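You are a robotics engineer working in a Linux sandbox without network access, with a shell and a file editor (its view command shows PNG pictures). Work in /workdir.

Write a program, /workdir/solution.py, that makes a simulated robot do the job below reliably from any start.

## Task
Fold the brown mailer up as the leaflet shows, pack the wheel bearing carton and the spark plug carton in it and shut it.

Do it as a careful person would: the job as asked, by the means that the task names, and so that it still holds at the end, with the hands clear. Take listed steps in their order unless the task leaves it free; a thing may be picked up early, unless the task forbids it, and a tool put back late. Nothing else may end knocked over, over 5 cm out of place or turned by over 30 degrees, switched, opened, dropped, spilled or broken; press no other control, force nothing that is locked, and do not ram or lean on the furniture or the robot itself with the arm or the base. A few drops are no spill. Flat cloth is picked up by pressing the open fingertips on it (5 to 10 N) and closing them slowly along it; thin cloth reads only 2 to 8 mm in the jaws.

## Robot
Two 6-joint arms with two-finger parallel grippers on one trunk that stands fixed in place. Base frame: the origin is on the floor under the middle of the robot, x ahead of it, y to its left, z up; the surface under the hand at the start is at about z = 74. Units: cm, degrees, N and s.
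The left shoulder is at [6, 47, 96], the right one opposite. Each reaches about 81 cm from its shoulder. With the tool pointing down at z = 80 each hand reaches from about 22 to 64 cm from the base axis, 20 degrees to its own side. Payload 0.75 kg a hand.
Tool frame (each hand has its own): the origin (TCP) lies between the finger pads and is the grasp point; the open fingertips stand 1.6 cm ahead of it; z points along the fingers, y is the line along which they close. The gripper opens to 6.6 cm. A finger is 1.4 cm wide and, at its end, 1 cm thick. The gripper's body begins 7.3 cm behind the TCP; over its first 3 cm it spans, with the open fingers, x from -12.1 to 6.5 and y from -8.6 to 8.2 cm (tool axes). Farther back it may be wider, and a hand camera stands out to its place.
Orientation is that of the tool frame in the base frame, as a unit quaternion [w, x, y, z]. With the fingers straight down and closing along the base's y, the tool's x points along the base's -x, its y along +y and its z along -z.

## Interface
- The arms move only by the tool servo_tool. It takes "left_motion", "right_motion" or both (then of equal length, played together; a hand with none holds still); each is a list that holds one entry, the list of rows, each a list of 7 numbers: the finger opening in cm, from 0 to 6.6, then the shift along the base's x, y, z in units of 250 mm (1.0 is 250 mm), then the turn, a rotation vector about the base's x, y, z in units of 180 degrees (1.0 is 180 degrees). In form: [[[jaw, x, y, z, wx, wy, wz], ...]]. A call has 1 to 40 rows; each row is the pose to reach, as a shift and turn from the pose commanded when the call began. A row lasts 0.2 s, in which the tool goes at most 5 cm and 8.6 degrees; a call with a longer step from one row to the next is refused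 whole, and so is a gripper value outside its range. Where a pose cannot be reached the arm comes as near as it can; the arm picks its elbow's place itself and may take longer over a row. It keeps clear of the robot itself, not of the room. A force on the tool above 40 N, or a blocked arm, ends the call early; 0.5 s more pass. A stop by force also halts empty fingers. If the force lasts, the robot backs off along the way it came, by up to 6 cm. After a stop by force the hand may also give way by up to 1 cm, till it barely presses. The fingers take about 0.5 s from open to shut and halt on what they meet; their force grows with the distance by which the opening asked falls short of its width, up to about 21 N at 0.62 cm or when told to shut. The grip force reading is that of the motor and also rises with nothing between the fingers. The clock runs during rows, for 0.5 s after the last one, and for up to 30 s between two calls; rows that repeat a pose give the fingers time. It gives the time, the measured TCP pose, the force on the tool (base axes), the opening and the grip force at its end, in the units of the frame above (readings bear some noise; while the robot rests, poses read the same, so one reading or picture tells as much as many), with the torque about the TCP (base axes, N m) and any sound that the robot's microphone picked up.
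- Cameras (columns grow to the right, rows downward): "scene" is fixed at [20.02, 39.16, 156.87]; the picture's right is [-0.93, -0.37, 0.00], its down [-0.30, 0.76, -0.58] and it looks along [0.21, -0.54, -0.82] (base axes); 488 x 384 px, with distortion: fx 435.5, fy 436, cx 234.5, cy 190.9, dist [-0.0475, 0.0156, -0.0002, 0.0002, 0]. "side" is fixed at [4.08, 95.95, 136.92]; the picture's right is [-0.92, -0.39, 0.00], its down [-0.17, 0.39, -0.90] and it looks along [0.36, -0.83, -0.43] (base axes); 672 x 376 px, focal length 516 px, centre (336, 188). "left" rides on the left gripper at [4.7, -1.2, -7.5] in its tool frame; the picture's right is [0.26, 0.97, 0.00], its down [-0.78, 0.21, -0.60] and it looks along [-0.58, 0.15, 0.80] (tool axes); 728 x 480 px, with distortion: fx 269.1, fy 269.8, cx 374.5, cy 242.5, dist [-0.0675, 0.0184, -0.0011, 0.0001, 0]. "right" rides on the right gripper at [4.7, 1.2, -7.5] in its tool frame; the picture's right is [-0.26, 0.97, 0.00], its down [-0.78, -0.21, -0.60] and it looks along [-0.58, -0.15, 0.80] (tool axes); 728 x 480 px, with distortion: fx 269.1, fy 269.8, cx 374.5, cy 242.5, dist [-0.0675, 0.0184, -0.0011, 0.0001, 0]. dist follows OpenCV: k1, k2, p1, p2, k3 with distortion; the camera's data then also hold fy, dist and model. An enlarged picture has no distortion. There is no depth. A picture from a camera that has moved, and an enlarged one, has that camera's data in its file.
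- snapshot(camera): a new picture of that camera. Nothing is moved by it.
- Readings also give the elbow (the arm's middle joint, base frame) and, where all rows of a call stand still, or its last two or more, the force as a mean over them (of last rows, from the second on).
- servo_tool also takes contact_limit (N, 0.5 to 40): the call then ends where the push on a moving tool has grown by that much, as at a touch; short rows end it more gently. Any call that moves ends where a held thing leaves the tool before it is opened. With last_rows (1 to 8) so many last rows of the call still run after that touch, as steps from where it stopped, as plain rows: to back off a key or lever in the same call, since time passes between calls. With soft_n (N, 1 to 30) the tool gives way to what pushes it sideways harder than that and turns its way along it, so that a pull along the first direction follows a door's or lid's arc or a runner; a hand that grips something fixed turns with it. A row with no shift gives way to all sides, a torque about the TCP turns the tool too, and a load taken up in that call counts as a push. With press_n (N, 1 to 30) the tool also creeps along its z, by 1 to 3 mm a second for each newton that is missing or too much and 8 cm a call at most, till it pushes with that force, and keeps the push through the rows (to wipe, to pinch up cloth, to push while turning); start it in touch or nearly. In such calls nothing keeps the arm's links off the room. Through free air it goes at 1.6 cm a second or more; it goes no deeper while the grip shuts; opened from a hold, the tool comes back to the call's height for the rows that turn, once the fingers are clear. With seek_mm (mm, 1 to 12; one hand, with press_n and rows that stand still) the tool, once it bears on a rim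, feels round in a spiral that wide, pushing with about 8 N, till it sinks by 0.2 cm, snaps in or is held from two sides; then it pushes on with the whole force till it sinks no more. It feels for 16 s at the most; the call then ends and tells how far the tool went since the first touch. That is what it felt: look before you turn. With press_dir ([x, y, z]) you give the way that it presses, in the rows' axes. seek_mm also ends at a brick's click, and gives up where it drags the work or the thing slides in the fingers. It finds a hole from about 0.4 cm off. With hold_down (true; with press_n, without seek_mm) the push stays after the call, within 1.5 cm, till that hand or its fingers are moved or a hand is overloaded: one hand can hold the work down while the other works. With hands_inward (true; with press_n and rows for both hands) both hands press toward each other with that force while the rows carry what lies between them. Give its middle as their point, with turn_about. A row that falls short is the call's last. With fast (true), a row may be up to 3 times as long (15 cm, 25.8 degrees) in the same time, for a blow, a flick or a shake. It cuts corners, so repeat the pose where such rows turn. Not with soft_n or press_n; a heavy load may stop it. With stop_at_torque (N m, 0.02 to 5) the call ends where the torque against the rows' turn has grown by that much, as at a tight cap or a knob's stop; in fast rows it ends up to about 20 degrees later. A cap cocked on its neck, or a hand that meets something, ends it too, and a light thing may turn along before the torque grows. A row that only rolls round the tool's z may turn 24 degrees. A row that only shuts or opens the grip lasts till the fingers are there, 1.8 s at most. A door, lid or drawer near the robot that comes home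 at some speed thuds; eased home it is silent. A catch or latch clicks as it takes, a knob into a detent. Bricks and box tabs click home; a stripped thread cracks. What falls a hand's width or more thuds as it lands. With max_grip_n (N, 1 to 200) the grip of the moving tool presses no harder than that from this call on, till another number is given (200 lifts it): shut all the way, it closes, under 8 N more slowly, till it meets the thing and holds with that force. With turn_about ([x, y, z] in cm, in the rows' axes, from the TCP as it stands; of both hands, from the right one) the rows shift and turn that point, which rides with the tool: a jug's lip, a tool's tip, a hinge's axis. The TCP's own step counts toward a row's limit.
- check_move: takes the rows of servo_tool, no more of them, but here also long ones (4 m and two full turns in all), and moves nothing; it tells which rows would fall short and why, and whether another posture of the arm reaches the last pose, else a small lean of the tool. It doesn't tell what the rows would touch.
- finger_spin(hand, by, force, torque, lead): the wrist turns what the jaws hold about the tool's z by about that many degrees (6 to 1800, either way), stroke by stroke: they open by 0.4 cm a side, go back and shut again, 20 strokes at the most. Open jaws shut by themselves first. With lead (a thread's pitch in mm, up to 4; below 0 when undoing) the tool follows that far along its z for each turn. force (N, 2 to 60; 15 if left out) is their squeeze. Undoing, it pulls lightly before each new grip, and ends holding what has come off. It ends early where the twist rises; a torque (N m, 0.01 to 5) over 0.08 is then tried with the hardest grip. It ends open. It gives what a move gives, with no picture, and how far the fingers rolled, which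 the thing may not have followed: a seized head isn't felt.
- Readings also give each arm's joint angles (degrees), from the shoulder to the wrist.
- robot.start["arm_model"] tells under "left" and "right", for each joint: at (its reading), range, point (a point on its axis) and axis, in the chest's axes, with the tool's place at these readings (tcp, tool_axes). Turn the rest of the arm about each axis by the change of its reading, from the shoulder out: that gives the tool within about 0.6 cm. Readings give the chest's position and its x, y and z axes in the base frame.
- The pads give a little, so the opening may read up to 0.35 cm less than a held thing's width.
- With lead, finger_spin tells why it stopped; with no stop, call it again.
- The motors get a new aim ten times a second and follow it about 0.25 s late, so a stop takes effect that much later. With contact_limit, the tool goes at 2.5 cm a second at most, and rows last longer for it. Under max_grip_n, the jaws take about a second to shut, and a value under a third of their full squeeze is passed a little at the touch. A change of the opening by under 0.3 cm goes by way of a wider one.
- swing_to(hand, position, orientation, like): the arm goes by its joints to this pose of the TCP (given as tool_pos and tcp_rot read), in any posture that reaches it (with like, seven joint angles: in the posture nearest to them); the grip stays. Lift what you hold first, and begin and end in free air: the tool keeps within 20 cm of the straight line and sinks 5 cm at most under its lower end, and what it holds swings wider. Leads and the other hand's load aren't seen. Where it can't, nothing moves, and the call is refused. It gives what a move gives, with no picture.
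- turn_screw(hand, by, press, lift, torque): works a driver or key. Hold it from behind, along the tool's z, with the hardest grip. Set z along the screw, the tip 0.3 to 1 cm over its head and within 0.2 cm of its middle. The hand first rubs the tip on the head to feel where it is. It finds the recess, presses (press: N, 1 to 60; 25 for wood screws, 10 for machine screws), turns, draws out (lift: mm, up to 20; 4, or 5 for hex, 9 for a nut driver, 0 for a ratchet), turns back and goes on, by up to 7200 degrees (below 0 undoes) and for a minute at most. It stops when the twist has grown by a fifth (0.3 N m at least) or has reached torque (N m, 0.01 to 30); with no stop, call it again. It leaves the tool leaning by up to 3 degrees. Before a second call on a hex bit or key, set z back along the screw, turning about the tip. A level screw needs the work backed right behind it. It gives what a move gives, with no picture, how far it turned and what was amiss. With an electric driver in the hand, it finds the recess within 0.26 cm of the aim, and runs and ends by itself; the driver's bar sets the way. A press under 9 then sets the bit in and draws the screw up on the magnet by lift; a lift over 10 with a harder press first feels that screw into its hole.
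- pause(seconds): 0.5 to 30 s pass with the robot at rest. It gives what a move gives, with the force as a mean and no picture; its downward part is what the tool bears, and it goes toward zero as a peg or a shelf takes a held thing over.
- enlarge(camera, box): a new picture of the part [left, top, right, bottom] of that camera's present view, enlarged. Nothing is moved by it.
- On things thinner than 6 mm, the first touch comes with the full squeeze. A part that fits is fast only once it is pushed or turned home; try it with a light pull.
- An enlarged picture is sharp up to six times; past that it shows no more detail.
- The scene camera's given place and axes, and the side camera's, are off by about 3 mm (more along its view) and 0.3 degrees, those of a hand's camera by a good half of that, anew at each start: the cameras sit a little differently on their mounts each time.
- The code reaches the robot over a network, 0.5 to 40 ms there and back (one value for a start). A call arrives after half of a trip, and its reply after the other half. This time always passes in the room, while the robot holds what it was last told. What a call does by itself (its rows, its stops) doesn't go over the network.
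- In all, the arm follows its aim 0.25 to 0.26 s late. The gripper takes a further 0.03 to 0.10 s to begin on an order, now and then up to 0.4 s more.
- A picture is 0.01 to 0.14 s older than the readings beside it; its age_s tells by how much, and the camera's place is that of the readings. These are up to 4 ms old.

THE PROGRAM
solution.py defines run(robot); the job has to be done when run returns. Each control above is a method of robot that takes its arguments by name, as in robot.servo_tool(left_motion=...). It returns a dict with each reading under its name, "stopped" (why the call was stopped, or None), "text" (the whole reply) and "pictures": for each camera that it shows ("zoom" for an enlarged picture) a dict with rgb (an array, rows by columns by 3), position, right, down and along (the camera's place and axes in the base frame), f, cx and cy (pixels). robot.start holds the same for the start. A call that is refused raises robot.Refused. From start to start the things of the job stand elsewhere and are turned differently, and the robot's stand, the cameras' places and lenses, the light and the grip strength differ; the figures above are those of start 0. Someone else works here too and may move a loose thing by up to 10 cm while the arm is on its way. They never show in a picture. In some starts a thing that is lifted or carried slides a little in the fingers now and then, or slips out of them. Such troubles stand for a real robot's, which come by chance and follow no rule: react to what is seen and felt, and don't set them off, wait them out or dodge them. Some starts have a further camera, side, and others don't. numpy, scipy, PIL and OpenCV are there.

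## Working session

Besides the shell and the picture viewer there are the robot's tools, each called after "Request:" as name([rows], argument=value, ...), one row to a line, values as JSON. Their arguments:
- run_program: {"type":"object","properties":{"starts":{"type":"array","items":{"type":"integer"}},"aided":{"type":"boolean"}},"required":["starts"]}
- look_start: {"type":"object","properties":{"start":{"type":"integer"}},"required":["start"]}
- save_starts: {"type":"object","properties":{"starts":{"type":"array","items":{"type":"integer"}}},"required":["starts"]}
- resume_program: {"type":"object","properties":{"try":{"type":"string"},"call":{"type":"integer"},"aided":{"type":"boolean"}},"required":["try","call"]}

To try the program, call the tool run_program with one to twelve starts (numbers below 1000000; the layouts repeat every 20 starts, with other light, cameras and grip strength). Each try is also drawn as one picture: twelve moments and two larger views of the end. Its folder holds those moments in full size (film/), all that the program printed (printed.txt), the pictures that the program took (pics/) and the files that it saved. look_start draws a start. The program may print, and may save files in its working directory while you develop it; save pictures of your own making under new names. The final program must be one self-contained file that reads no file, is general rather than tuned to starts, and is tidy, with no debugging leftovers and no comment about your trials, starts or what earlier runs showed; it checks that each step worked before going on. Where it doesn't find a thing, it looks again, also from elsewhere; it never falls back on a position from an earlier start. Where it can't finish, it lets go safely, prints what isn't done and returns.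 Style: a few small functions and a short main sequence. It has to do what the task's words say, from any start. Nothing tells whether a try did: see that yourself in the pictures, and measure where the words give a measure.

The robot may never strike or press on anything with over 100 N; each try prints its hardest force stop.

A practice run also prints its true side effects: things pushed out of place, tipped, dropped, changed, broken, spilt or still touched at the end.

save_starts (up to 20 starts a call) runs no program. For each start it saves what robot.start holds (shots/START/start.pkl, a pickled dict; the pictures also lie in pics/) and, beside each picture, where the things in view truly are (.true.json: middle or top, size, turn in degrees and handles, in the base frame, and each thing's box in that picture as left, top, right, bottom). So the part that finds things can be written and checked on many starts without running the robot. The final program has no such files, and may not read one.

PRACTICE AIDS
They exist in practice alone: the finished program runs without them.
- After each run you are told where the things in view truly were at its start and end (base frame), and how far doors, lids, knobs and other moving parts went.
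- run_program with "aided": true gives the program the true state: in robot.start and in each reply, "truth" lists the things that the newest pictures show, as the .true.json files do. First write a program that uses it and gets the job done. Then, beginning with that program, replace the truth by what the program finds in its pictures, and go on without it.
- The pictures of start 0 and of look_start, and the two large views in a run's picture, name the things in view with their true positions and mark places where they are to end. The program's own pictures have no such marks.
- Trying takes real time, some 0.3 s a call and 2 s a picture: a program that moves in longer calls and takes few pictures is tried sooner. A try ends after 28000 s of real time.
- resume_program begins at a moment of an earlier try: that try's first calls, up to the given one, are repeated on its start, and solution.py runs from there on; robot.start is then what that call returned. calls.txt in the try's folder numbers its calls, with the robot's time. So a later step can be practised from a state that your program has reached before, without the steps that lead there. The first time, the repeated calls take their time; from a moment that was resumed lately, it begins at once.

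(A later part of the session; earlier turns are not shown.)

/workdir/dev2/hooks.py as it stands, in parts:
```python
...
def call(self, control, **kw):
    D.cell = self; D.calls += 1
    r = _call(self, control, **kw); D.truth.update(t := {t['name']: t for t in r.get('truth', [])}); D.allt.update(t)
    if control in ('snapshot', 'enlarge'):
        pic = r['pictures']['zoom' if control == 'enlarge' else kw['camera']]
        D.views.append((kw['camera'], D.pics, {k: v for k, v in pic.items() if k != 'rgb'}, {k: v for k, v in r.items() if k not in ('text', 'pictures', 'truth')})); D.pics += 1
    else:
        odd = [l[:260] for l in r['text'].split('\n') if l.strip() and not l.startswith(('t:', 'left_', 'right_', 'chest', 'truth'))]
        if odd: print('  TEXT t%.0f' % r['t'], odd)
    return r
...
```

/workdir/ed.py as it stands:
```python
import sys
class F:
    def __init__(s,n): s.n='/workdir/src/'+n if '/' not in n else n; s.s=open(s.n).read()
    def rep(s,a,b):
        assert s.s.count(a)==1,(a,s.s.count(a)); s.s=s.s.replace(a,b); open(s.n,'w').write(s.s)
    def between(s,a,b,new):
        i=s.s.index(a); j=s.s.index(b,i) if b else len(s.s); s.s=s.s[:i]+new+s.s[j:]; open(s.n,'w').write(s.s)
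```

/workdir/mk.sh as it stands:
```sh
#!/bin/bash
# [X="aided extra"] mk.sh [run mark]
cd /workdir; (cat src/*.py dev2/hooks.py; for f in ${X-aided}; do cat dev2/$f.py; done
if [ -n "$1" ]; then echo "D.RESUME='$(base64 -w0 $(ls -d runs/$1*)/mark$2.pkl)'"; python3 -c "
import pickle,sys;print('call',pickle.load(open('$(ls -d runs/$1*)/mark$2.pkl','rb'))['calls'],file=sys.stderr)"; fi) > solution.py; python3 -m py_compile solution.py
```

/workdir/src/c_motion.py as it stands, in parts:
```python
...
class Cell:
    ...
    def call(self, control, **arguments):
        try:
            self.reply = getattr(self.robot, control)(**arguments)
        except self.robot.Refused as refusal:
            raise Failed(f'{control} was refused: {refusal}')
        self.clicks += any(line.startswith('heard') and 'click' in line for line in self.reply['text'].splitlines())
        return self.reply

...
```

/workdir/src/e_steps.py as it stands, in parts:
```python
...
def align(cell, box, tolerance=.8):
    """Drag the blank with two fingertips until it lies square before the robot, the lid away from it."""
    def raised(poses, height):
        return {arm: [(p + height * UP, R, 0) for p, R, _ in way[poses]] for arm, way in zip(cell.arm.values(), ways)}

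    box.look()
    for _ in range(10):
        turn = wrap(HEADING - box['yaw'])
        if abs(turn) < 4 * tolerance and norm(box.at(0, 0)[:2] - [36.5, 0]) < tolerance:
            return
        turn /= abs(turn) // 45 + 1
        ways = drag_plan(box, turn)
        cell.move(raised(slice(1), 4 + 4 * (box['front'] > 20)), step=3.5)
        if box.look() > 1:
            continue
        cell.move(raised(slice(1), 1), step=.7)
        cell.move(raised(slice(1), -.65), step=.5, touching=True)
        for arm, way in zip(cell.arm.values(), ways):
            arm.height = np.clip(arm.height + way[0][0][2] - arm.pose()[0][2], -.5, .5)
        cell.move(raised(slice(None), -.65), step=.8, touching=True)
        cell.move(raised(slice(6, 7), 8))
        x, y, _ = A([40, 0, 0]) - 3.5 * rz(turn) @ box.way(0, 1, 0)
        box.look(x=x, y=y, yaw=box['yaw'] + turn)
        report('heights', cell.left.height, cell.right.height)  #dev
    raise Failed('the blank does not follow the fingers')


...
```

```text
truly, at the end (base frame, cm): brown mailer middle [33.5, 6.5, 74.1], turned -157.0 degrees; wheel bearing carton middle [52.8, -19.2, 74.8], turned -123.0 degrees; brown mailer inside top [33.6, 6.1, 74.2], turned -157.0 degrees; spark plug carton middle [22.8, -23.7, 75.0], turned -111.0 degrees; brown mailer front wall middle [30.5, 13.4, 74.1], turned to 0.0 degrees (shut 90.0, open 0.0); brown mailer right lid wing middle [30.3, -11.2, 74.1], turned to 0.0 degrees (shut 90.0, open 0.0); brown mailer left front ear middle [40.0, 17.3, 74.1], turned to -0.0 degrees (shut 90.0, open 0.0); brown mailer tuck flap middle [42.2, -13.8, 74.1], turned to -0.0 degrees (shut 90.0, open 0.0); brown mailer right front ear middle [21.1, 9.2, 74.1], turned to -0.0 degrees (shut 90.0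, open 0.0); brown mailer lid middle [39.4, -7.3, 74.1], turned to -0.0 degrees (shut 90.0, open 0.0); brown mailer right back ear middle [26.9, -4.3, 74.1], turned to 0.0 degrees (shut 90.0, open 0.0); brown mailer left outer wall middle [44.1, 11.1, 74.1], turned to -0.0 degrees (shut 90.0, open 0.0); brown mailer left wall top middle [47.0, 12.3, 74.1], turned to -0.0 degrees (shut 90.0, open 0.0); brown mailer left inner wall middle [49.9, 13.5, 74.1], turned to -0.0 degrees (shut 90.0, open 0.0); brown mailer back wall middle [36.4, -0.4, 74.1], turned to -0.0 degrees (shut 90.0, open 0.0); brown mailer right outer wall middle [22.8, 2.0, 74.1], turned to -0.0 degrees (shut 90.0, open 0.0)
truly, parts that move: brown mailer front wall turns from 90 (shut) to 0 (open) degrees: 0 at the start, 0 to 0 on the way, 0 at the end; brown mailer left front ear turns from 90 (shut) to 0 (open) degrees: -0 at the start, -0 to -0 on the way, -0 at the end; brown mailer left outer wall turns from 90 (shut) to 0 (open) degrees: -0 at the start, -0 to -0 on the way, -0 at the end; brown mailer back wall turns from 90 (shut) to 0 (open) degrees: -0 at the start, -0 to -0 on the way, -0 at the end; brown mailer right front ear turns from 90 (shut) to 0 (open) degrees: -0 at the start, -0 to -0 on the way, -0 at the end; brown mailer left wall top turns from 90 (shut) to 0 (open) degrees: -0 at the start, -0 to -0 on the way, -0 at the end; brown mailer right outer wall turns from 90 (shut) to 0 (open) degrees: -0 at the start, -0 to -0 on the way, -0 at the end; brown mailer left back ear turns from 90 (shut) to 0 (open) degrees: 0 at the start, 0 to 0 on the way, 0 at the end
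, z = reply[hand + '_tcp_rot']
                 ~~~~~^^^^^^^^^^^^^^^^^^^
KeyError: 'left_tcp_rot'

start 12: the program ran to its end; ended at 6 s after 3 calls; force stops 0; side effects: none; picture: runs/044_start12/film.png
truly, at the start (base frame, cm): brown mailer middle [33.4, 6.1, 74.1], turned -133.0 degrees; wheel bearing carton middle [47.1, -28.4, 74.8], turned -30.0 degrees; brown mailer inside top [33.7, 5.8, 74.2], turned -133.0 degrees; spark plug carton middle [28.2, -21.7, 75.0], turned 159.0 degrees; brown mailer front wall middle [27.9, 11.2, 74.1], turned to 0.0 degrees (shut 90.0, open 0.0); brown mailer left outer wall middle [41.2, 14.6, 74.1], turned to -0.0 degrees (shut 90.0, open 0.0); brown mailer back wall middle [39.0, 1.0, 74.1], turned to -0.0 degrees (shut 90.0, open 0.0); brown mailer left front ear middle [35.0, 18.7, 74.1], turned to -0.0 degrees (shut 90.0, open 0.0); brown mailer left back ear middle [45.8, 8.7, 74.1], turned to 0.0 degrees (shut 90.0, open 0.0); brown mailer left wall top middle [43.4, 16.9, 74.1], turned to -0.0 degrees (shut 90.0, open 0.0); brown mailer right outer wall middle [25.6, -2.4, 74.1], turned to -0.0 degrees (shut 90.0, open 0.0); brown mailer right front ear middle [21.0, 3.5, 74.1], turned to -0.0 degrees (shut 90.0, open 0.0); brown mailer left inner wall middle [45.5, 19.2, 74.1], turned to -0.0 degrees (shut 90.0, open 0.0); brown mailer right back ear middle [31.8, -6.5, 74.1], turned to 0.0 degrees (shut 90.0, open 0.0); brown mailer lid middle [44.4, -4.1, 74.1], turned to -0.0 degrees (shut 90.0, open 0.0); brown mailer right wall top middle [23.4, -4.8, 74.1], turned to -0.0 degrees (shut 90.0, open 0.0)
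truly, at the end (base frame, cm): brown mailer middle [33.4, 6.1, 74.1], turned -133.0 degrees; wheel bearing carton middle [47.1, -28.4, 74.8], turned -30.0 degrees; brown mailer inside top [33.7, 5.8, 74.2], turned -133.0 degrees; spark plug carton middle [28.2, -21.7, 75.0], turned 159.0 degrees; brown mailer left front ear middle [35.0, 18.7, 74.1], turned to -0.0 degrees (shut 90.0, open 0.0); brown mailer front wall middle [27.9, 11.2, 74.1], turned to 0.0 degrees (shut 90.0, open 0.0); brown mailer right lid wing middle [37.7, -11.4, 74.1], turned to 0.0 degrees (shut 90.0, open 0.0); brown mailer left outer wall middle [41.2, 14.6, 74.1], turned to -0.0 degrees (shut 90.0, open 0.0); brown mailer left wall top middle [43.4, 16.9, 74.1], turned to -0.0 degrees (shut 90.0, open 0.0); brown mailer right back ear middle [31.8, -6.5, 74.1], turned to 0.0 degrees (shut 90.0, open 0.0); brown mailer left inner wall middle [45.5, 19.2, 74.1], turned to -0.0 degrees (shut 90.0, open 0.0); brown mailer right inner wall middle [21.3, -7.1, 74.1], turned to -0.0 degrees (shut 90.0, open 0.0); brown mailer right wall top middle [23.4, -4.8, 74.1], turned to -0.0 degrees (shut 90.0, open 0.0); brown mailer right outer wall middle [25.6, -2.4, 74.1], turned to -0.0 degrees (shut 90.0, open 0.0); brown mailer right front ear middle [21.0, 3.5, 74.1], turned to -0.0 degrees (shut 90.0, open 0.0); brown mailer left back ear middle [45.8, 8.7, 74.1], turned to 0.0 degrees (shut 90.0, open 0.0)
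truly, parts that move: brown mailer front wall turns from 90 (shut) to 0 (open) degrees: 0 at the start, 0 to 0 on the way, 0 at the end; brown mailer left outer wall turns from 90 (shut) to 0 (open) degrees: -0 at the start, -0 to -0 on the way, -0 at the end; brown mailer back wall turns from 90 (shut) to 0 (open) degrees: -0 at the start, -0 to -0 on the way, -0 at the end; brown mailer left front ear turns from 90 (shut) to 0 (open) degrees: -0 at the start, -0 to -0 on the way, -0 at the end; brown mailer left back ear turns from 90 (shut) to 0 (open) degrees: 0 at the start, 0 to 0 on the way, 0 at the end; brown mailer left wall top turns from 90 (shut) to 0 (open) degrees: -0 at the start, -0 to -0 on the way, -0 at the end; brown mailer right outer wall turns from 90 (shut) to 0 (open) degrees: -0 at the start, -0 to -0 on the way, -0 at the end; brown mailer right front ear turns from 90 (shut) to 0 (open) degrees: -0 at the start, -0 to -0 on the way, -0 at the end
, z = reply[hand + '_tcp_rot']
                 ~~~~~^^^^^^^^^^^^^^^^^^^
KeyError: 'left_tcp_rot'

start 14: the program ran to its end; ended at 6 s after 3 calls; force stops 0; side effects: none; picture: runs/044_start14/film.png
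truly, at the start (base frame, cm): brown mailer middle [33.1, 4.8, 74.1], turned -128.0 degrees; wheel bearing carton middle [49.6, -16.5, 74.9], turned -70.0 degrees; brown mailer inside top [33.4, 4.5, 74.2], turned -128.0 degrees; spark plug carton middle [40.9, -24.7, 75.0], turned 162.0 degrees; brown mailer back wall middle [39.0, 0.1, 74.1], turned to -0.0 degrees (shut 90.0, open 0.0); brown mailer front wall middle [27.2, 9.4, 74.1], turned to -0.0 degrees (shut 90.0, open 0.0); brown mailer left outer wall middle [40.3, 13.8, 74.1], turned to -0.0 degrees (shut 90.0, open 0.0); brown mailer left back ear middle [45.3, 8.3, 74.1], turned to 0.0 degrees (shut 90.0, open 0.0); brown mailer left front ear middle [33.8, 17.4, 74.1], turned to -0.0 degrees (shut 90.0, open 0.0); brown mailer left wall top middle [42.3, 16.3, 74.1], turned to -0.0 degrees (shut 90.0, open 0.0); brown mailer right outer wall middle [25.9, -4.3, 74.1], turned to 0.0 degrees (shut 90.0, open 0.0); brown mailer right back ear middle [32.5, -7.9, 74.1], turned to 0.0 degrees (shut 90.0, open 0.0); brown mailer right front ear middle [20.9, 1.3, 74.1], turned to 0.0 degrees (shut 90.0, open 0.0); brown mailer left inner wall middle [44.2, 18.7, 74.1], turned to -0.0 degrees (shut 90.0, open 0.0); brown mailer lid middle [44.9, -4.6, 74.1], turned to 0.0 degrees (shut 90.0, open 0.0); brown mailer left lid wing middle [51.1, 3.2, 74.1], turned to 0.0 degrees (shut 90.0, open 0.0)
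truly, at the end (base frame, cm): brown mailer middle [33.1, 4.8, 74.1], turned -128.0 degrees; wheel bearing carton middle [49.6, -16.5, 74.9], turned -70.0 degrees; brown mailer inside top [33.4, 4.5, 74.2], turned -128.0 degrees; spark plug carton middle [40.9, -24.7, 75.0], turned 162.0 degrees; brown mailer left front ear middle [33.8, 17.4, 74.1], turned to -0.0 degrees (shut 90.0, open 0.0); brown mailer left outer wall middle [40.3, 13.8, 74.1], turned to -0.0 degrees (shut 90.0, open 0.0); brown mailer front wall middle [27.2, 9.4, 74.1], turned to -0.0 degrees (shut 90.0, open 0.0); brown mailer left wall top middle [42.3, 16.3, 74.1], turned to -0.0 degrees (shut 90.0, open 0.0); brown mailer right lid wing middle [38.7, -12.3, 74.1], turned to 0.0 degrees (shut 90.0, open 0.0); brown mailer left inner wall middle [44.2, 18.7, 74.1], turned to -0.0 degrees (shut 90.0, open 0.0); brown mailer right back ear middle [32.5, -7.9, 74.1], turned to 0.0 degrees (shut 90.0, open 0.0); brown mailer right inner wall middle [22.0, -9.2, 74.1], turned to -0.0 degrees (shut 90.0, open 0.0); brown mailer right wall top middle [24.0, -6.8, 74.1], turned to -0.0 degrees (shut 90.0, open 0.0); brown mailer right outer wall middle [25.9, -4.3, 74.1], turned to 0.0 degrees (shut 90.0, open 0.0); folded work t-shirt middle [45.2, 40.5, 76.9], turned -89.0 degrees; brown mailer left back ear middle [45.3, 8.3, 74.1], turned to 0.0 degrees (shut 90.0, open 0.0)
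truly, parts that move: brown mailer back wall turns from 90 (shut) to 0 (open) degrees: -0 at the start, -0 to -0 on the way, -0 at the end; brown mailer front wall turns from 90 (shut) to 0 (open) degrees: -0 at the start, -0 to -0 on the way, -0 at the end; brown mailer left outer wall turns from 90 (shut) to 0 (open) degrees: -0 at the start, -0 to -0 on the way, -0 at the end; brown mailer left back ear turns from 90 (shut) to 0 (open) degrees: 0 at the start, 0 to 0 on the way, 0 at the end; brown mailer left front ear turns from 90 (shut) to 0 (open) degrees: -0 at the start, -0 to -0 on the way, -0 at the end; brown mailer left wall top turns from 90 (shut) to 0 (open) degrees: -0 at the start, -0 to -0 on the way, -0 at the end; brown mailer right outer wall turns from 90 (shut) to 0 (open) degrees: 0 at the start, 0 to 0 on the way, 0 at the end; brown mailer right back ear turns from 90 (shut) to 0 (open) degrees: 0 at the start, 0 to 0 on the way, 0 at the end
, z = reply[hand + '_tcp_rot']
                 ~~~~~^^^^^^^^^^^^^^^^^^^
KeyError: 'left_tcp_rot'

start 16: the program ran to its end; ended at 5 s after 3 calls; force stops 0; side effects: none; picture: runs/044_start16/film.png
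truly, at the start (base frame, cm): brown mailer middle [39.8, 0.0, 74.1], turned 40.0 degrees; wheel bearing carton middle [50.5, -17.5, 74.8], turned 149.0 degrees; brown mailer inside top [39.6, 0.3, 74.2], turned 40.0 degrees; spark plug carton middle [26.1, -23.6, 75.0], turned -95.0 degrees; brown mailer back wall middle [35.0, 5.8, 74.1], turned to -0.0 degrees (shut 90.0, open 0.0); brown mailer lid middle [30.2, 11.5, 74.1], turned to -0.0 degrees (shut 90.0, open 0.0); brown mailer right back ear middle [43.0, 12.3, 74.1], turned to 0.0 degrees (shut 90.0, open 0.0); brown mailer right lid wing middle [37.7, 17.9, 74.1], turned to 0.0 degrees (shut 90.0, open 0.0); brown mailer left back ear middle [27.2, -1.0, 74.1], turned to 0.0 degrees (shut 90.0, open 0.0); brown mailer tuck flap middle [25.6, 16.9, 74.1], turned to -0.0 degrees (shut 90.0, open 0.0); brown mailer left lid wing middle [22.6, 5.1, 74.1], turned to 0.0 degrees (shut 90.0, open 0.0); brown mailer left front ear middle [36.7, -12.3, 74.1], turned to -0.0 degrees (shut 90.0, open 0.0); brown mailer right outer wall middle [48.7, 7.4, 74.1], turned to -0.0 degrees (shut 90.0, open 0.0); brown mailer right wall top middle [51.1, 9.5, 74.1], turned to -0.0 degrees (shut 90.0, open 0.0); brown mailer left outer wall middle [31.0, -7.4, 74.1], turned to -0.0 degrees (shut 90.0, open 0.0); brown mailer front wall middle [44.7, -5.7, 74.1], turned to 0.0 degrees (shut 90.0, open 0.0)
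truly, at the end (base frame, cm): brown mailer middle [39.8, 0.0, 74.1], turned 40.0 degrees; wheel bearing carton middle [50.5, -17.5, 74.8], turned 149.0 degrees; brown mailer inside top [39.6, 0.3, 74.2], turned 40.0 degrees; spark plug carton middle [26.1, -23.6, 75.0], turned -95.0 degrees; brown mailer tuck flap middle [25.6, 16.9, 74.1], turned to -0.0 degrees (shut 90.0, open 0.0); brown mailer right lid wing middle [37.7, 17.9, 74.1], turned to 0.0 degrees (shut 90.0, open 0.0); brown mailer lid middle [30.2, 11.5, 74.1], turned to -0.0 degrees (shut 90.0, open 0.0); brown mailer left inner wall middle [26.2, -11.5, 74.1], turned to -0.0 degrees (shut 90.0, open 0.0); brown mailer left front ear middle [36.7, -12.3, 74.1], turned to -0.0 degrees (shut 90.0, open 0.0); brown mailer left wall top middle [28.6, -9.5, 74.1], turned to -0.0 degrees (shut 90.0, open 0.0); brown mailer left outer wall middle [31.0, -7.4, 74.1], turned to -0.0 degrees (shut 90.0, open 0.0); brown mailer right back ear middle [43.0, 12.3, 74.1], turned to 0.0 degrees (shut 90.0, open 0.0); brown mailer back wall middle [35.0, 5.8, 74.1], turned to -0.0 degrees (shut 90.0, open 0.0); brown mailer left lid wing middle [22.6, 5.1, 74.1], turned to 0.0 degrees (shut 90.0, open 0.0); brown mailer left back ear middle [27.2, -1.0, 74.1], turned to 0.0 degrees (shut 90.0, open 0.0); brown mailer front wall middle [44.7, -5.7, 74.1], turned to 0.0 degrees (shut 90.0, open 0.0)
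truly, parts that move: brown mailer back wall turns from 90 (shut) to 0 (open) degrees: -0 at the start, -0 to -0 on the way, -0 at the end; brown mailer lid turns from 90 (shut) to 0 (open) degrees: -0 at the start, -0 to -0 on the way, -0 at the end; brown mailer right back ear turns from 90 (shut) to 0 (open) degrees: 0 at the start, 0 to 0 on the way, 0 at the end; brown mailer right lid wing turns from 90 (shut) to 0 (open) degrees: 0 at the start, 0 to 0 on the way, 0 at the end; brown mailer left back ear turns from 90 (shut) to 0 (open) degrees: 0 at the start, 0 to 0 on the way, 0 at the end; brown mailer tuck flap turns from 90 (shut) to 0 (open) degrees: -0 at the start, -0 to -0 on the way, -0 at the end; brown mailer left lid wing turns from 90 (shut) to 0 (open) degrees: 0 at the start, 0 to 0 on the way, 0 at the end; brown mailer left front ear turns from 90 (shut) to 0 (open) degrees: -0 at the start, -0 to -0 on the way, -0 at the end
, z = reply[hand + '_tcp_rot']
                 ~~~~~^^^^^^^^^^^^^^^^^^^
KeyError: 'left_tcp_rot'

start 17: the program ran to its end; ended at 5 s after 3 calls; force stops 0; side effects: none; picture: runs/044_start17/film.png
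truly, at the start (base frame, cm): brown mailer middle [42.1, 11.3, 74.1], turned -159.0 degrees; wheel bearing carton middle [41.1, -21.5, 74.8], turned -74.0 degrees; brown mailer inside top [42.3, 11.0, 74.2], turned -159.0 degrees; spark plug carton middle [31.9, -21.0, 75.0], turned -16.0 degrees; brown mailer right lid wing middle [38.3, -6.2, 74.1], turned to 0.0 degrees (shut 90.0, open 0.0); brown mailer tuck flap middle [50.1, -9.3, 74.1], turned to -0.0 degrees (shut 90.0, open 0.0); brown mailer lid middle [47.5, -2.6, 74.1], turned to -0.0 degrees (shut 90.0, open 0.0); brown mailer right back ear middle [35.2, 0.8, 74.1], turned to 0.0 degrees (shut 90.0, open 0.0); brown mailer right front ear middle [29.9, 14.5, 74.1], turned to -0.0 degrees (shut 90.0, open 0.0); brown mailer right outer wall middle [31.4, 7.2, 74.1], turned to -0.0 degrees (shut 90.0, open 0.0); brown mailer front wall middle [39.4, 18.4, 74.1], turned to 0.0 degrees (shut 90.0, open 0.0); brown mailer right wall top middle [28.4, 6.0, 74.1], turned to -0.0 degrees (shut 90.0, open 0.0); brown mailer right inner wall middle [25.5, 4.9, 74.1], turned to -0.0 degrees (shut 90.0, open 0.0); brown mailer back wall middle [44.9, 4.3, 74.1], turned to -0.0 degrees (shut 90.0, open 0.0); brown mailer left front ear middle [49.1, 21.9, 74.1], turned to -0.0 degrees (shut 90.0, open 0.0); brown mailer left lid wing middle [56.8, 0.9, 74.1], turned to 0.0 degrees (shut 90.0, open 0.0)
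truly, at the end (base frame, cm): brown mailer middle [42.1, 11.3, 74.1], turned -159.0 degrees; wheel bearing carton middle [41.1, -21.5, 74.8], turned -74.0 degrees; brown mailer inside top [42.3, 11.0, 74.2], turned -159.0 degrees; spark plug carton middle [31.9, -21.0, 75.0], turned -16.0 degrees; brown mailer right front ear middle [29.9, 14.5, 74.1], turned to -0.0 degrees (shut 90.0, open 0.0); brown mailer front wall middle [39.4, 18.4, 74.1], turned to 0.0 degrees (shut 90.0, open 0.0); brown mailer right outer wall middle [31.4, 7.2, 74.1], turned to -0.0 degrees (shut 90.0, open 0.0); brown mailer right wall top middle [28.4, 6.0, 74.1], turned to -0.0 degrees (shut 90.0, open 0.0); brown mailer right lid wing middle [38.3, -6.2, 74.1], turned to 0.0 degrees (shut 90.0, open 0.0); brown mailer right inner wall middle [25.5, 4.9, 74.1], turned to -0.0 degrees (shut 90.0, open 0.0); brown mailer left front ear middle [49.1, 21.9, 74.1], turned to -0.0 degrees (shut 90.0, open 0.0); folded work t-shirt middle [45.2, 40.5, 76.9], turned -89.0 degrees; folded work t-shirt middle [44.7, 40.7, 74.9], turned -91.0 degrees; brown mailer right back ear middle [35.2, 0.8, 74.1], turned to 0.0 degrees (shut 90.0, open 0.0); brown mailer back wall middle [44.9, 4.3, 74.1], turned to -0.0 degrees (shut 90.0, open 0.0); brown mailer tuck flap middle [50.1, -9.3, 74.1], turned to -0.0 degrees (shut 90.0, open 0.0)
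truly, parts that move: brown mailer right lid wing turns from 90 (shut) to 0 (open) degrees: 0 at the start, 0 to 0 on the way, 0 at the end; brown mailer tuck flap turns from 90 (shut) to 0 (open) degrees: -0 at the start, -0 to -0 on the way, -0 at the end; brown mailer lid turns from 90 (shut) to 0 (open) degrees: -0 at the start, -0 to -0 on the way, -0 at the end; brown mailer right back ear turns from 90 (shut) to 0 (open) degrees: 0 at the start, 0 to 0 on the way, 0 at the end; brown mailer right front ear turns from 90 (shut) to 0 (open) degrees: -0 at the start, -0 to -0 on the way, -0 at the end; brown mailer right outer wall turns from 90 (shut) to 0 (open) degrees: -0 at the start, -0 to -0 on the way, -0 at the end; brown mailer front wall turns from 90 (shut) to 0 (open) degrees: 0 at the start, 0 to 0 on the way, 0 at the end; brown mailer right wall top turns from 90 (shut) to 0 (open) degrees: -0 at the start, -0 to -0 on the way, -0 at the end
, z = reply[hand + '_tcp_rot']
                 ~~~~~^^^^^^^^^^^^^^^^^^^
KeyError: 'left_tcp_rot'

start 18: the program ran to its end; ended at 5 s after 3 calls; force stops 0; side effects: none; picture: runs/044_start18/film.png
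truly, at the start (base frame, cm): brown mailer middle [33.3, -0.6, 74.1], turned -94.0 degrees; wheel bearing carton middle [47.2, -22.3, 74.8], turned 144.0 degrees; brown mailer inside top [33.7, -0.6, 74.2], turned -94.0 degrees; spark plug carton middle [37.2, -27.0, 75.0], turned 60.0 degrees; brown mailer back wall middle [40.8, -1.1, 74.1], turned to -0.0 degrees (shut 90.0, open 0.0); brown mailer left outer wall middle [34.0, 10.9, 74.1], turned to -0.0 degrees (shut 90.0, open 0.0); brown mailer left back ear middle [41.3, 9.2, 74.1], turned to 0.0 degrees (shut 90.0, open 0.0); brown mailer right inner wall middle [32.1, -18.4, 74.1], turned to -0.0 degrees (shut 90.0, open 0.0); brown mailer front wall middle [25.8, -0.1, 74.1], turned to 0.0 degrees (shut 90.0, open 0.0); brown mailer left wall top middle [34.2, 14.1, 74.1], turned to -0.0 degrees (shut 90.0, open 0.0); brown mailer left front ear middle [26.6, 10.2, 74.1], turned to -0.0 degrees (shut 90.0, open 0.0); brown mailer right wall top middle [32.3, -15.3, 74.1], turned to -0.0 degrees (shut 90.0, open 0.0); brown mailer right lid wing middle [47.6, -11.5, 74.1], turned to 0.0 degrees (shut 90.0, open 0.0); brown mailer left inner wall middle [34.4, 17.2, 74.1], turned to -0.0 degrees (shut 90.0, open 0.0); brown mailer lid middle [48.2, -1.6, 74.1], turned to -0.0 degrees (shut 90.0, open 0.0); brown mailer right back ear middle [39.9, -11.4, 74.1], turned to 0.0 degrees (shut 90.0, open 0.0)
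truly, at the end (base frame, cm): brown mailer middle [33.3, -0.6, 74.1], turned -94.0 degrees; wheel bearing carton middle [47.2, -22.3, 74.8], turned 144.0 degrees; brown mailer inside top [33.7, -0.6, 74.2], turned -94.0 degrees; spark plug carton middle [37.2, -27.0, 75.0], turned 60.0 degrees; brown mailer right inner wall middle [32.1, -18.4, 74.1], turned to -0.0 degrees (shut 90.0, open 0.0); brown mailer left inner wall middle [34.4, 17.2, 74.1], turned to -0.0 degrees (shut 90.0, open 0.0); brown mailer right wall top middle [32.3, -15.3, 74.1], turned to -0.0 degrees (shut 90.0, open 0.0); brown mailer left wall top middle [34.2, 14.1, 74.1], turned to -0.0 degrees (shut 90.0, open 0.0); brown mailer right outer wall middle [32.5, -12.1, 74.1], turned to -0.0 degrees (shut 90.0, open 0.0); brown mailer left outer wall middle [34.0, 10.9, 74.1], turned to -0.0 degrees (shut 90.0, open 0.0); brown mailer left front ear middle [26.6, 10.2, 74.1], turned to -0.0 degrees (shut 90.0, open 0.0); brown mailer right front ear middle [25.2, -10.4, 74.1], turned to -0.0 degrees (shut 90.0, open 0.0); brown mailer right back ear middle [39.9, -11.4, 74.1], turned to 0.0 degrees (shut 90.0, open 0.0); brown mailer left back ear middle [41.3, 9.2, 74.1], turned to 0.0 degrees (shut 90.0, open 0.0); brown mailer right lid wing middle [47.6, -11.5, 74.1], turned to 0.0 degrees (shut 90.0, open 0.0); folded work t-shirt middle [45.2, 40.5, 76.9], turned -89.0 degrees
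truly, parts that move: brown mailer back wall turns from 90 (shut) to 0 (open) degrees: -0 at the start, -0 to -0 on the way, -0 at the end; brown mailer left outer wall turns from 90 (shut) to 0 (open) degrees: -0 at the start, -0 to -0 on the way, -0 at the end; brown mailer left back ear turns from 90 (shut) to 0 (open) degrees: 0 at the start, 0 to 0 on the way, 0 at the end; brown mailer right inner wall turns from 90 (shut) to 0 (open) degrees: -0 at the start, -0 to -0 on the way, -0 at the end; brown mailer front wall turns from 90 (shut) to 0 (open) degrees: 0 at the start, 0 to 0 on the way, 0 at the end; brown mailer left wall top turns from 90 (shut) to 0 (open) degrees: -0 at the start, -0 to -0 on the way, -0 at the end; brown mailer left front ear turns from 90 (shut) to 0 (open) degrees: -0 at the start, -0 to -0 on the way, -0 at the end; brown mailer right wall top turns from 90 (shut) to 0 (open) degrees: -0 at the start, -0 to -0 on the way, -0 at the end
, z = reply[hand + '_tcp_rot']
                 ~~~~~^^^^^^^^^^^^^^^^^^^
KeyError: 'left_tcp_rot'

start 19: the program ran to its end; ended at 6 s after 3 calls; force stops 0; side effects: none; picture: runs/044_start19/film.png
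truly, at the start (base frame, cm): brown mailer middle [31.6, 7.1, 74.1], turned -100.0 degrees; wheel bearing carton middle [42.5, -21.5, 74.8], turned -89.0 degrees; brown mailer inside top [32.0, 7.0, 74.2], turned -100.0 degrees; spark plug carton middle [28.3, -24.4, 75.0], turned 108.0 degrees; brown mailer front wall middle [24.2, 8.4, 74.1], turned to 0.0 degrees (shut 90.0, open 0.0); brown mailer right front ear middle [22.6, -1.8, 74.1], turned to -0.0 degrees (shut 90.0, open 0.0); brown mailer right outer wall middle [29.6, -4.3, 74.1], turned to -0.0 degrees (shut 90.0, open 0.0); brown mailer back wall middle [39.1, 5.7, 74.1], turned to -0.0 degrees (shut 90.0, open 0.0); brown mailer left front ear middle [26.2, 18.5, 74.1], turned to -0.0 degrees (shut 90.0, open 0.0); brown mailer left outer wall middle [33.6, 18.4, 74.1], turned to -0.0 degrees (shut 90.0, open 0.0); brown mailer right wall top middle [29.1, -7.4, 74.1], turned to -0.0 degrees (shut 90.0, open 0.0); brown mailer right back ear middle [37.1, -4.4, 74.1], turned to 0.0 degrees (shut 90.0, open 0.0); brown mailer right inner wall middle [28.5, -10.5, 74.1], turned to -0.0 degrees (shut 90.0, open 0.0); brown mailer left back ear middle [40.7, 15.9, 74.1], turned to 0.0 degrees (shut 90.0, open 0.0); brown mailer left wall top middle [34.2, 21.6, 74.1], turned to -0.0 degrees (shut 90.0, open 0.0); brown mailer lid middle [46.4, 4.4, 74.1], turned to -0.0 degrees (shut 90.0, open 0.0)
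truly, at the end (base frame, cm): brown mailer middle [31.6, 7.1, 74.1], turned -100.0 degrees; wheel bearing carton middle [42.5, -21.5, 74.8], turned -89.0 degrees; brown mailer inside top [32.0, 7.0, 74.2], turned -100.0 degrees; spark plug carton middle [28.3, -24.4, 75.0], turned 108.0 degrees; brown mailer left wall top middle [34.2, 21.6, 74.1], turned to -0.0 degrees (shut 90.0, open 0.0); brown mailer left front ear middle [26.2, 18.5, 74.1], turned to -0.0 degrees (shut 90.0, open 0.0); brown mailer left outer wall middle [33.6, 18.4, 74.1], turned to -0.0 degrees (shut 90.0, open 0.0); brown mailer left inner wall middle [34.7, 24.6, 74.1], turned to -0.0 degrees (shut 90.0, open 0.0); brown mailer right inner wall middle [28.5, -10.5, 74.1], turned to -0.0 degrees (shut 90.0, open 0.0); brown mailer left back ear middle [40.7, 15.9, 74.1], turned to 0.0 degrees (shut 90.0, open 0.0); brown mailer right wall top middle [29.1, -7.4, 74.1], turned to -0.0 degrees (shut 90.0, open 0.0); brown mailer front wall middle [24.2, 8.4, 74.1], turned to 0.0 degrees (shut 90.0, open 0.0); brown mailer right outer wall middle [29.6, -4.3, 74.1], turned to -0.0 degrees (shut 90.0, open 0.0); brown mailer right back ear middle [37.1, -4.4, 74.1], turned to 0.0 degrees (shut 90.0, open 0.0); brown mailer back wall middle [39.1, 5.7, 74.1], turned to -0.0 degrees (shut 90.0, open 0.0); brown mailer left lid wing middle [48.1, 14.2, 74.1], turned to 0.0 degrees (shut 90.0, open 0.0)
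truly, parts that move: brown mailer front wall turns from 90 (shut) to 0 (open) degrees: 0 at the start, 0 to 0 on the way, 0 at the end; brown mailer right front ear turns from 90 (shut) to 0 (open) degrees: -0 at the start, -0 to -0 on the way, -0 at the end; brown mailer right outer wall turns from 90 (shut) to 0 (open) degrees: -0 at the start, -0 to -0 on the way, -0 at the end; brown mailer back wall turns from 90 (shut) to 0 (open) degrees: -0 at the start, -0 to -0 on the way, -0 at the end; brown mailer left front ear turns from 90 (shut) to 0 (open) degrees: -0 at the start, -0 to -0 on the way, -0 at the end; brown mailer left outer wall turns from 90 (shut) to 0 (open) degrees: -0 at the start, -0 to -0 on the way, -0 at the end; brown mailer right wall top turns from 90 (shut) to 0 (open) degrees: -0 at the start, -0 to -0 on the way, -0 at the end; brown mailer right back ear turns from 90 (shut) to 0 (open) degrees: 0 at the start, 0 to 0 on the way, 0 at the end
, z = reply[hand + '_tcp_rot']
                 ~~~~~^^^^^^^^^^^^^^^^^^^
KeyError: 'left_tcp_rot'
```

```bash
cd /workdir && head -30 runs/044_start0/printed.txt; cat runs/044_start0/calls.txt | cut -c1-200; grep -n "snapshot\|enlarge" dev/*.py | head
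```

```text
===== 0 survey[] call 0 t0
  TEXT t3 ["left joints allow a turn about the tool's z of: [170.0, -170.0]"]
  TEXT t5 ["right joints allow a turn about the tool's z of: [170.0, -170.0]"]
Traceback (most recent call last):
  File "solution.py", line 1347, in run
    try: _run(robot)
         ~~~~^^^^^^^
  File "solution.py", line 1238, in run
    step(cell, box, *arguments)
    ~~~~^^^^^^^^^^^^^^^^^^^^^^^
  File "solution.py", line 1337, in g
    try: f(cell, box, *a)
         ~^^^^^^^^^^^^^^^
  File "solution.py", line 658, in survey
    views = cell.views()
  File "solution.py", line 605, in views
    return [self.view(camera, point, radius) for camera in (*self.fixed, *SIDE)]
            ~~~~~~~~~^^^^^^^^^^^^^^^^^^^^^^^
  File "solution.py", line 596, in view
    return View(camera, self.call('snapshot', camera=camera)['pictures'][camera], self.reply, self.cal)
  File "solution.py", line 230, in __init__
    self.joints = {hand: inverse(hand, *reading(reply, hand)) for hand in SIDE}
                                        ~~~~~~~^^^^^^^^^^^^^
  File "solution.py", line 203, in reading
    w, x, y, z = reply[hand + '_tcp_rot']
                 ~~~~~^^^^^^^^^^^^^^^^^^^
KeyError: 'left_tcp_rot'

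 
 
1 2.6 s servo_tool
2 5.2 s servo_tool
3 5.2 s snapshot
dev/e1.py:10:        robot.snapshot(camera='left')
dev/e2.py:13:            pic=robot.snapshot(camera=h)['pictures'][h]
dev/e5.py:16:            if z in(.05,.2,.4): b.note(robot.enlarge(camera='right',box=[270,150,430,255]))
dev/e6.py:22:        raw(b,'right',[(jaw-.6,0*UP),(jaw-1.2,0*UP)]); b.note(b.robot.enlarge(camera='right',box=[200,130,500,330])); rep('push')
dev/e6.py:26:        rep('lift'); b.note(b.robot.enlarge(camera='right',box=[200,130,500,330])); rep('lift')
dev/mot.py:88:        r=s.robot.enlarge(camera=cam,box=[int(v) for v in [max(0,x-r*W/H),max(0,y-r),min(W,x+r*W/H),min(H,y+r)]]); s.note(r); return r['pictures']['zoom']
dev/mot.py:90:        r=s.robot.snapshot(camera=cam); s.note(r); return r['pictures'][cam]
dev/old_base.py:61:        c=s.robot.start['pictures'][cam] if cam in s.robot.start['pictures'] else s.robot.snapshot(camera=cam)['pictures'][cam]
dev/old_base.py:66:        return s.robot.enlarge(camera=cam,box=[int(v) for v in b])
```

```bash
cd /workdir && python3 - <<'E'
from ed import F
F('c_motion.py').rep("self.reply = getattr(self.robot, control)(**arguments)","self.reply = {**self.reply, **getattr(self.robot, control)(**arguments)}")
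F('/workdir/dev2/hooks.py').rep("'chest', 'truth'))]","'chest', 'truth')) and 'joints allow a turn' not in l]")
E
echo "D.STOP=5" > dev2/stop.py; X="aided stop" ./mk.sh
```

```text
(no output)
```

Request:
run_program(starts=[4], aided=true)

```text
start 4: the program ran to its end; ended at 300 s after 246 calls; force stops 0; side effects: none; picture: runs/045_start4/film.png
truly, at the start (base frame, cm): brown mailer middle [40.0, 5.6, 74.1], turned 175.0 degrees; wheel bearing carton middle [29.5, -22.6, 74.8], turned -13.0 degrees; brown mailer inside top [39.9, 5.2, 74.2], turned 175.0 degrees; spark plug carton middle [45.3, -25.4, 75.0], turned -125.0 degrees; brown mailer right front ear middle [30.4, 13.9, 74.1], turned to -0.0 degrees (shut 90.0, open 0.0); brown mailer right outer wall middle [28.5, 6.7, 74.1], turned to -0.0 degrees (shut 90.0, open 0.0); brown mailer front wall middle [40.7, 13.1, 74.1], turned to 0.0 degrees (shut 90.0, open 0.0); brown mailer right wall top middle [25.3, 7.0, 74.1], turned to -0.0 degrees (shut 90.0, open 0.0); brown mailer right inner wall middle [22.2, 7.3, 74.1], turned to -0.0 degrees (shut 90.0, open 0.0); brown mailer right back ear middle [29.0, -0.8, 74.1], turned to 0.0 degrees (shut 90.0, open 0.0); brown mailer back wall middle [39.3, -1.9, 74.1], turned to -0.0 degrees (shut 90.0, open 0.0); brown mailer left front ear middle [50.9, 12.0, 74.1], turned to -0.0 degrees (shut 90.0, open 0.0); brown mailer left outer wall middle [51.5, 4.6, 74.1], turned to -0.0 degrees (shut 90.0, open 0.0); brown mailer tuck flap middle [37.9, -16.4, 74.1], turned to -0.0 degrees (shut 90.0, open 0.0); brown mailer right lid wing middle [28.7, -8.4, 74.1], turned to 0.0 degrees (shut 90.0, open 0.0); brown mailer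 left back ear middle [49.6, -2.7, 74.1], turned to 0.0 degrees (shut 90.0, open 0.0)
truly, at the end (base frame, cm): brown mailer middle [37.9, -0.9, 74.1], turned -87.0 degrees; wheel bearing carton middle [27.8, -27.1, 74.8], turned -90.0 degrees; brown mailer inside top [38.3, -0.9, 74.2], turned -87.0 degrees; spark plug carton middle [46.9, -27.2, 75.0], turned 180.0 degrees; brown mailer right front ear middle [33.5, -11.4, 76.8], turned to -1.4 degrees (shut 90.0, open 0.0); brown mailer left inner wall middle [37.0, 16.9, 74.2], turned to 0.0 degrees (shut 90.0, open 0.0); brown mailer right inner wall middle [38.8, -18.7, 74.2], turned to -0.0 degrees (shut 90.0, open 0.0); brown mailer left front ear middle [32.5, 9.2, 76.8], turned to -1.2 degrees (shut 90.0, open 0.0); brown mailer right wall top middle [38.6, -15.6, 74.1], turned to -0.0 degrees (shut 90.0, open 0.0); brown mailer left wall top middle [37.2, 13.8, 74.2], turned to 0.6 degrees (shut 90.0, open 0.0); brown mailer right outer wall middle [38.5, -12.4, 74.1], turned to 0.4 degrees (shut 90.0, open 0.0); brown mailer left outer wall middle [37.3, 10.6, 74.1], turned to 0.6 degrees (shut 90.0, open 0.0); brown mailer front wall middle [33.0, -1.1, 77.0], turned to 84.5 degrees (shut 90.0, open 0.0); brown mailer left back ear middle [44.8, 9.8, 74.1], turned to 1.1 degrees (shut 90.0, open 0.0); brown mailer right back ear middle [45.8, -10.8, 74.2], turned to 1.4 degrees (shut 90.0, open 0.0); folded work t-shirt middle [45.2, 40.5, 76.9], turned -89.0 degrees
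truly, parts that move: brown mailer right front ear turns from 90 (shut) to 0 (open) degrees: -0 at the start, -5.2 to 0.3 on the way, -1.4 at the end; brown mailer right outer wall turns from 90 (shut) to 0 (open) degrees: -0 at the start, -0.1 to 3.2 on the way, 0.4 at the end; brown mailer front wall turns from 90 (shut) to 0 (open) degrees: 0 at the start, -0.4 to 141.8 on the way, 84.5 at the end; brown mailer right wall top turns from 90 (shut) to 0 (open) degrees: -0 at the start, -0 to 0.1 on the way, -0 at the end; brown mailer right inner wall turns from 90 (shut) to 0 (open) degrees: -0 at the start, -0 to -0 on the way, -0 at the end; brown mailer right back ear turns from 90 (shut) to 0 (open) degrees: 0 at the start, -0.1 to 3 on the way, 1.4 at the end; brown mailer back wall turns from 90 (shut) to 0 (open) degrees: -0 at the start, -0.3 to 2.5 on the way, -0 at the end; brown mailer left front ear turns from 90 (shut) to 0 (open) degrees: -0 at the start, -4.2 to 1.1 on the way, -1.2 at the end
k t300 [] front=84 Lout=1 Rout=0 Rfe=-1 Rbe=1 x=37.9 y=-0.9 yaw=273
The mailer is packed and shut.
```

```bash
cd /workdir; cat > pr.sh <<'E'
#!/bin/bash
# pr.sh runprefix : printed text without blanks
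for d in /workdir/runs/$1*; do echo "######## $(basename $d)"; grep -v '^ *$' $d/printed.txt | cut -c1-${W-260}; done
E
chmod +x pr.sh; ./pr.sh 045
```

```text
######## 045_start4
===== 0 survey[] call 0 t0
  survey error [0.04 0.16 0.22]
  # survey 0.85575056 0.98 40.03 5.78 174.9 {'left': array([-0.13,  0.02,  0.07,  0.23, -0.35, -2.73]), 'right': array([-0.3 ,  0.28, -0.16,  1.3 , -0.49,  1.68]), 'scene mount': array([ 0.21,  0.15,  0.17, -0.12,  0.19, -0.29]), 'side mount': array([ 0.12,  0
===== 1 set_aside['wheel bearing carton'] call 32 t45
  cartons [([29.5, -22.6, 74.8], -13.0, 0), ([45.3, -25.4, 75.0], -125.0, 0)]
  cartons [([29.5, -22.6, 74.8], -13.0, 0), ([45.3, -25.4, 75.0], -125.0, 0)]
  cartons [([29.5, -22.6, 74.8], -13.0, 0), ([45.3, -25.4, 75.0], -125.0, 0)]
  # gripped wheel bearing carton 4.2
===== 2 set_aside['spark plug carton'] call 54 t77
  cartons [([27.8, -27.1, 74.8], -90.0, 0), ([45.3, -25.4, 75.0], -125.0, 0)]
  cartons [([27.8, -27.1, 74.8], -90.0, 0), ([45.3, -25.4, 75.0], -125.0, 0)]
  cartons [([27.8, -27.1, 74.8], -90.0, 0), ([45.3, -25.4, 75.0], -125.0, 0)]
  # gripped spark plug carton 2.1
===== 3 align[] call 76 t95
  look t95 [l0.0/1N/j6.6 r0.2/7N/j4.2] x=40.0 y=5.6 yaw=175
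  look t98 [l0.3/14N/j0.0 r0.4/5N/j0.0] 
  look t108 [l0.2/7N/j0.0 r0.1/8N/j0.0] x=41.6 y=4.4 yaw=194
  # heights 0.07 0.09
  look t111 [l0.3/16N/j0.0 r0.2/15N/j0.0] 
  look t121 [l0.4/9N/j0.0 r0.3/8N/j0.0] x=43.1 y=3.3 yaw=211
  # heights 0.05 0.07
  look t124 [l0.5/15N/j0.0 r0.3/6N/j0.0] 
  look t134 [l0.2/8N/j0.0 r0.2/8N/j0.0] x=40.7 y=3.6 yaw=227
  # heights 0.05 0.14
  look t137 [l0.2/16N/j0.0 r0.1/5N/j0.0] 
  look t147 [l0.3/8N/j0.0 r0.2/6N/j0.0] x=37.8 y=1.8 yaw=261
  # heights 0.05 0.12
  look t150 [l0.2/13N/j0.0 r0.3/19N/j0.0] 
  look t157 [l0.2/9N/j0.0 r0.2/8N/j0.0] x=37.1 y=0.7 yaw=266
  # heights 0.07 0.13
  look t160 [l0.5/4N/j0.0 r0.2/6N/j0.0] 
  look t168 [l0.1/7N/j0.0 r0.2/7N/j0.0] y=0.3 yaw=269
  # heights 0.11 0.12
===== 4 raise_front[] call 158 t168
  look t168 [l0.1/7N/j0.0 r0.2/7N/j0.0] 
  look t171 [l0.5/7N/j0.0 r0.2/8N/j0.0] 
  .in t184 [l1.3/16N/j0.0 r1.3/27N/j5.1] x=37.7 y=-0.2
  look t190 [l1.3/15N/j0.0 r0.2/6N/j6.6] Rwin=8
  TEXT t197 ['right hand out of reach, approached as far as the arm can: row 4 (row 4: joint 2 at its end (1 is at the shoulder); short by 0.4 cm and 0.0 degrees)']
  .in t197 [l1.3/13N/j0.0 r1.1/33N/j5.1] 
  look t203 [l1.3/12N/j0.0 r1.7/6N/j6.6] Lbe=2 Rwin=46 x=38.1 y=-0.5 yaw=272
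  look t207 [l0.3/6N/j0.0 r1.7/8N/j6.6] x=37.8
  look t239 [l0.7/7N/j0.0] front=13
  look t243 [l0.3/13N/j0.0] 
  .pinched t262 [l1.2/10N/j0.0 r0.4/9N/j0.3] front=62 x=38.9 y=-0.8 yaw=274
  .top t268 [l0.5/13N/j0.0 r0.9/19N/j0.2] Lout=-2 Rout=3 Rfe=-4 Lfe=-2 front=141 Rbe=3 x=38.2 y=-1.2 yaw=267
  look t300 [] front=84 Lout=1 Rout=0 Rfe=-1 Rbe=1 x=37.9 y=-0.9 yaw=273
The mailer is packed and shut.
```

```bash
cd /workdir && python3 - <<'E'
from ed import F
F('e_steps.py').rep("    for _ in range(10):\n        turn","    for _ in range(14):\n        turn")
E
./mk.sh
```

```text
(no output)
```

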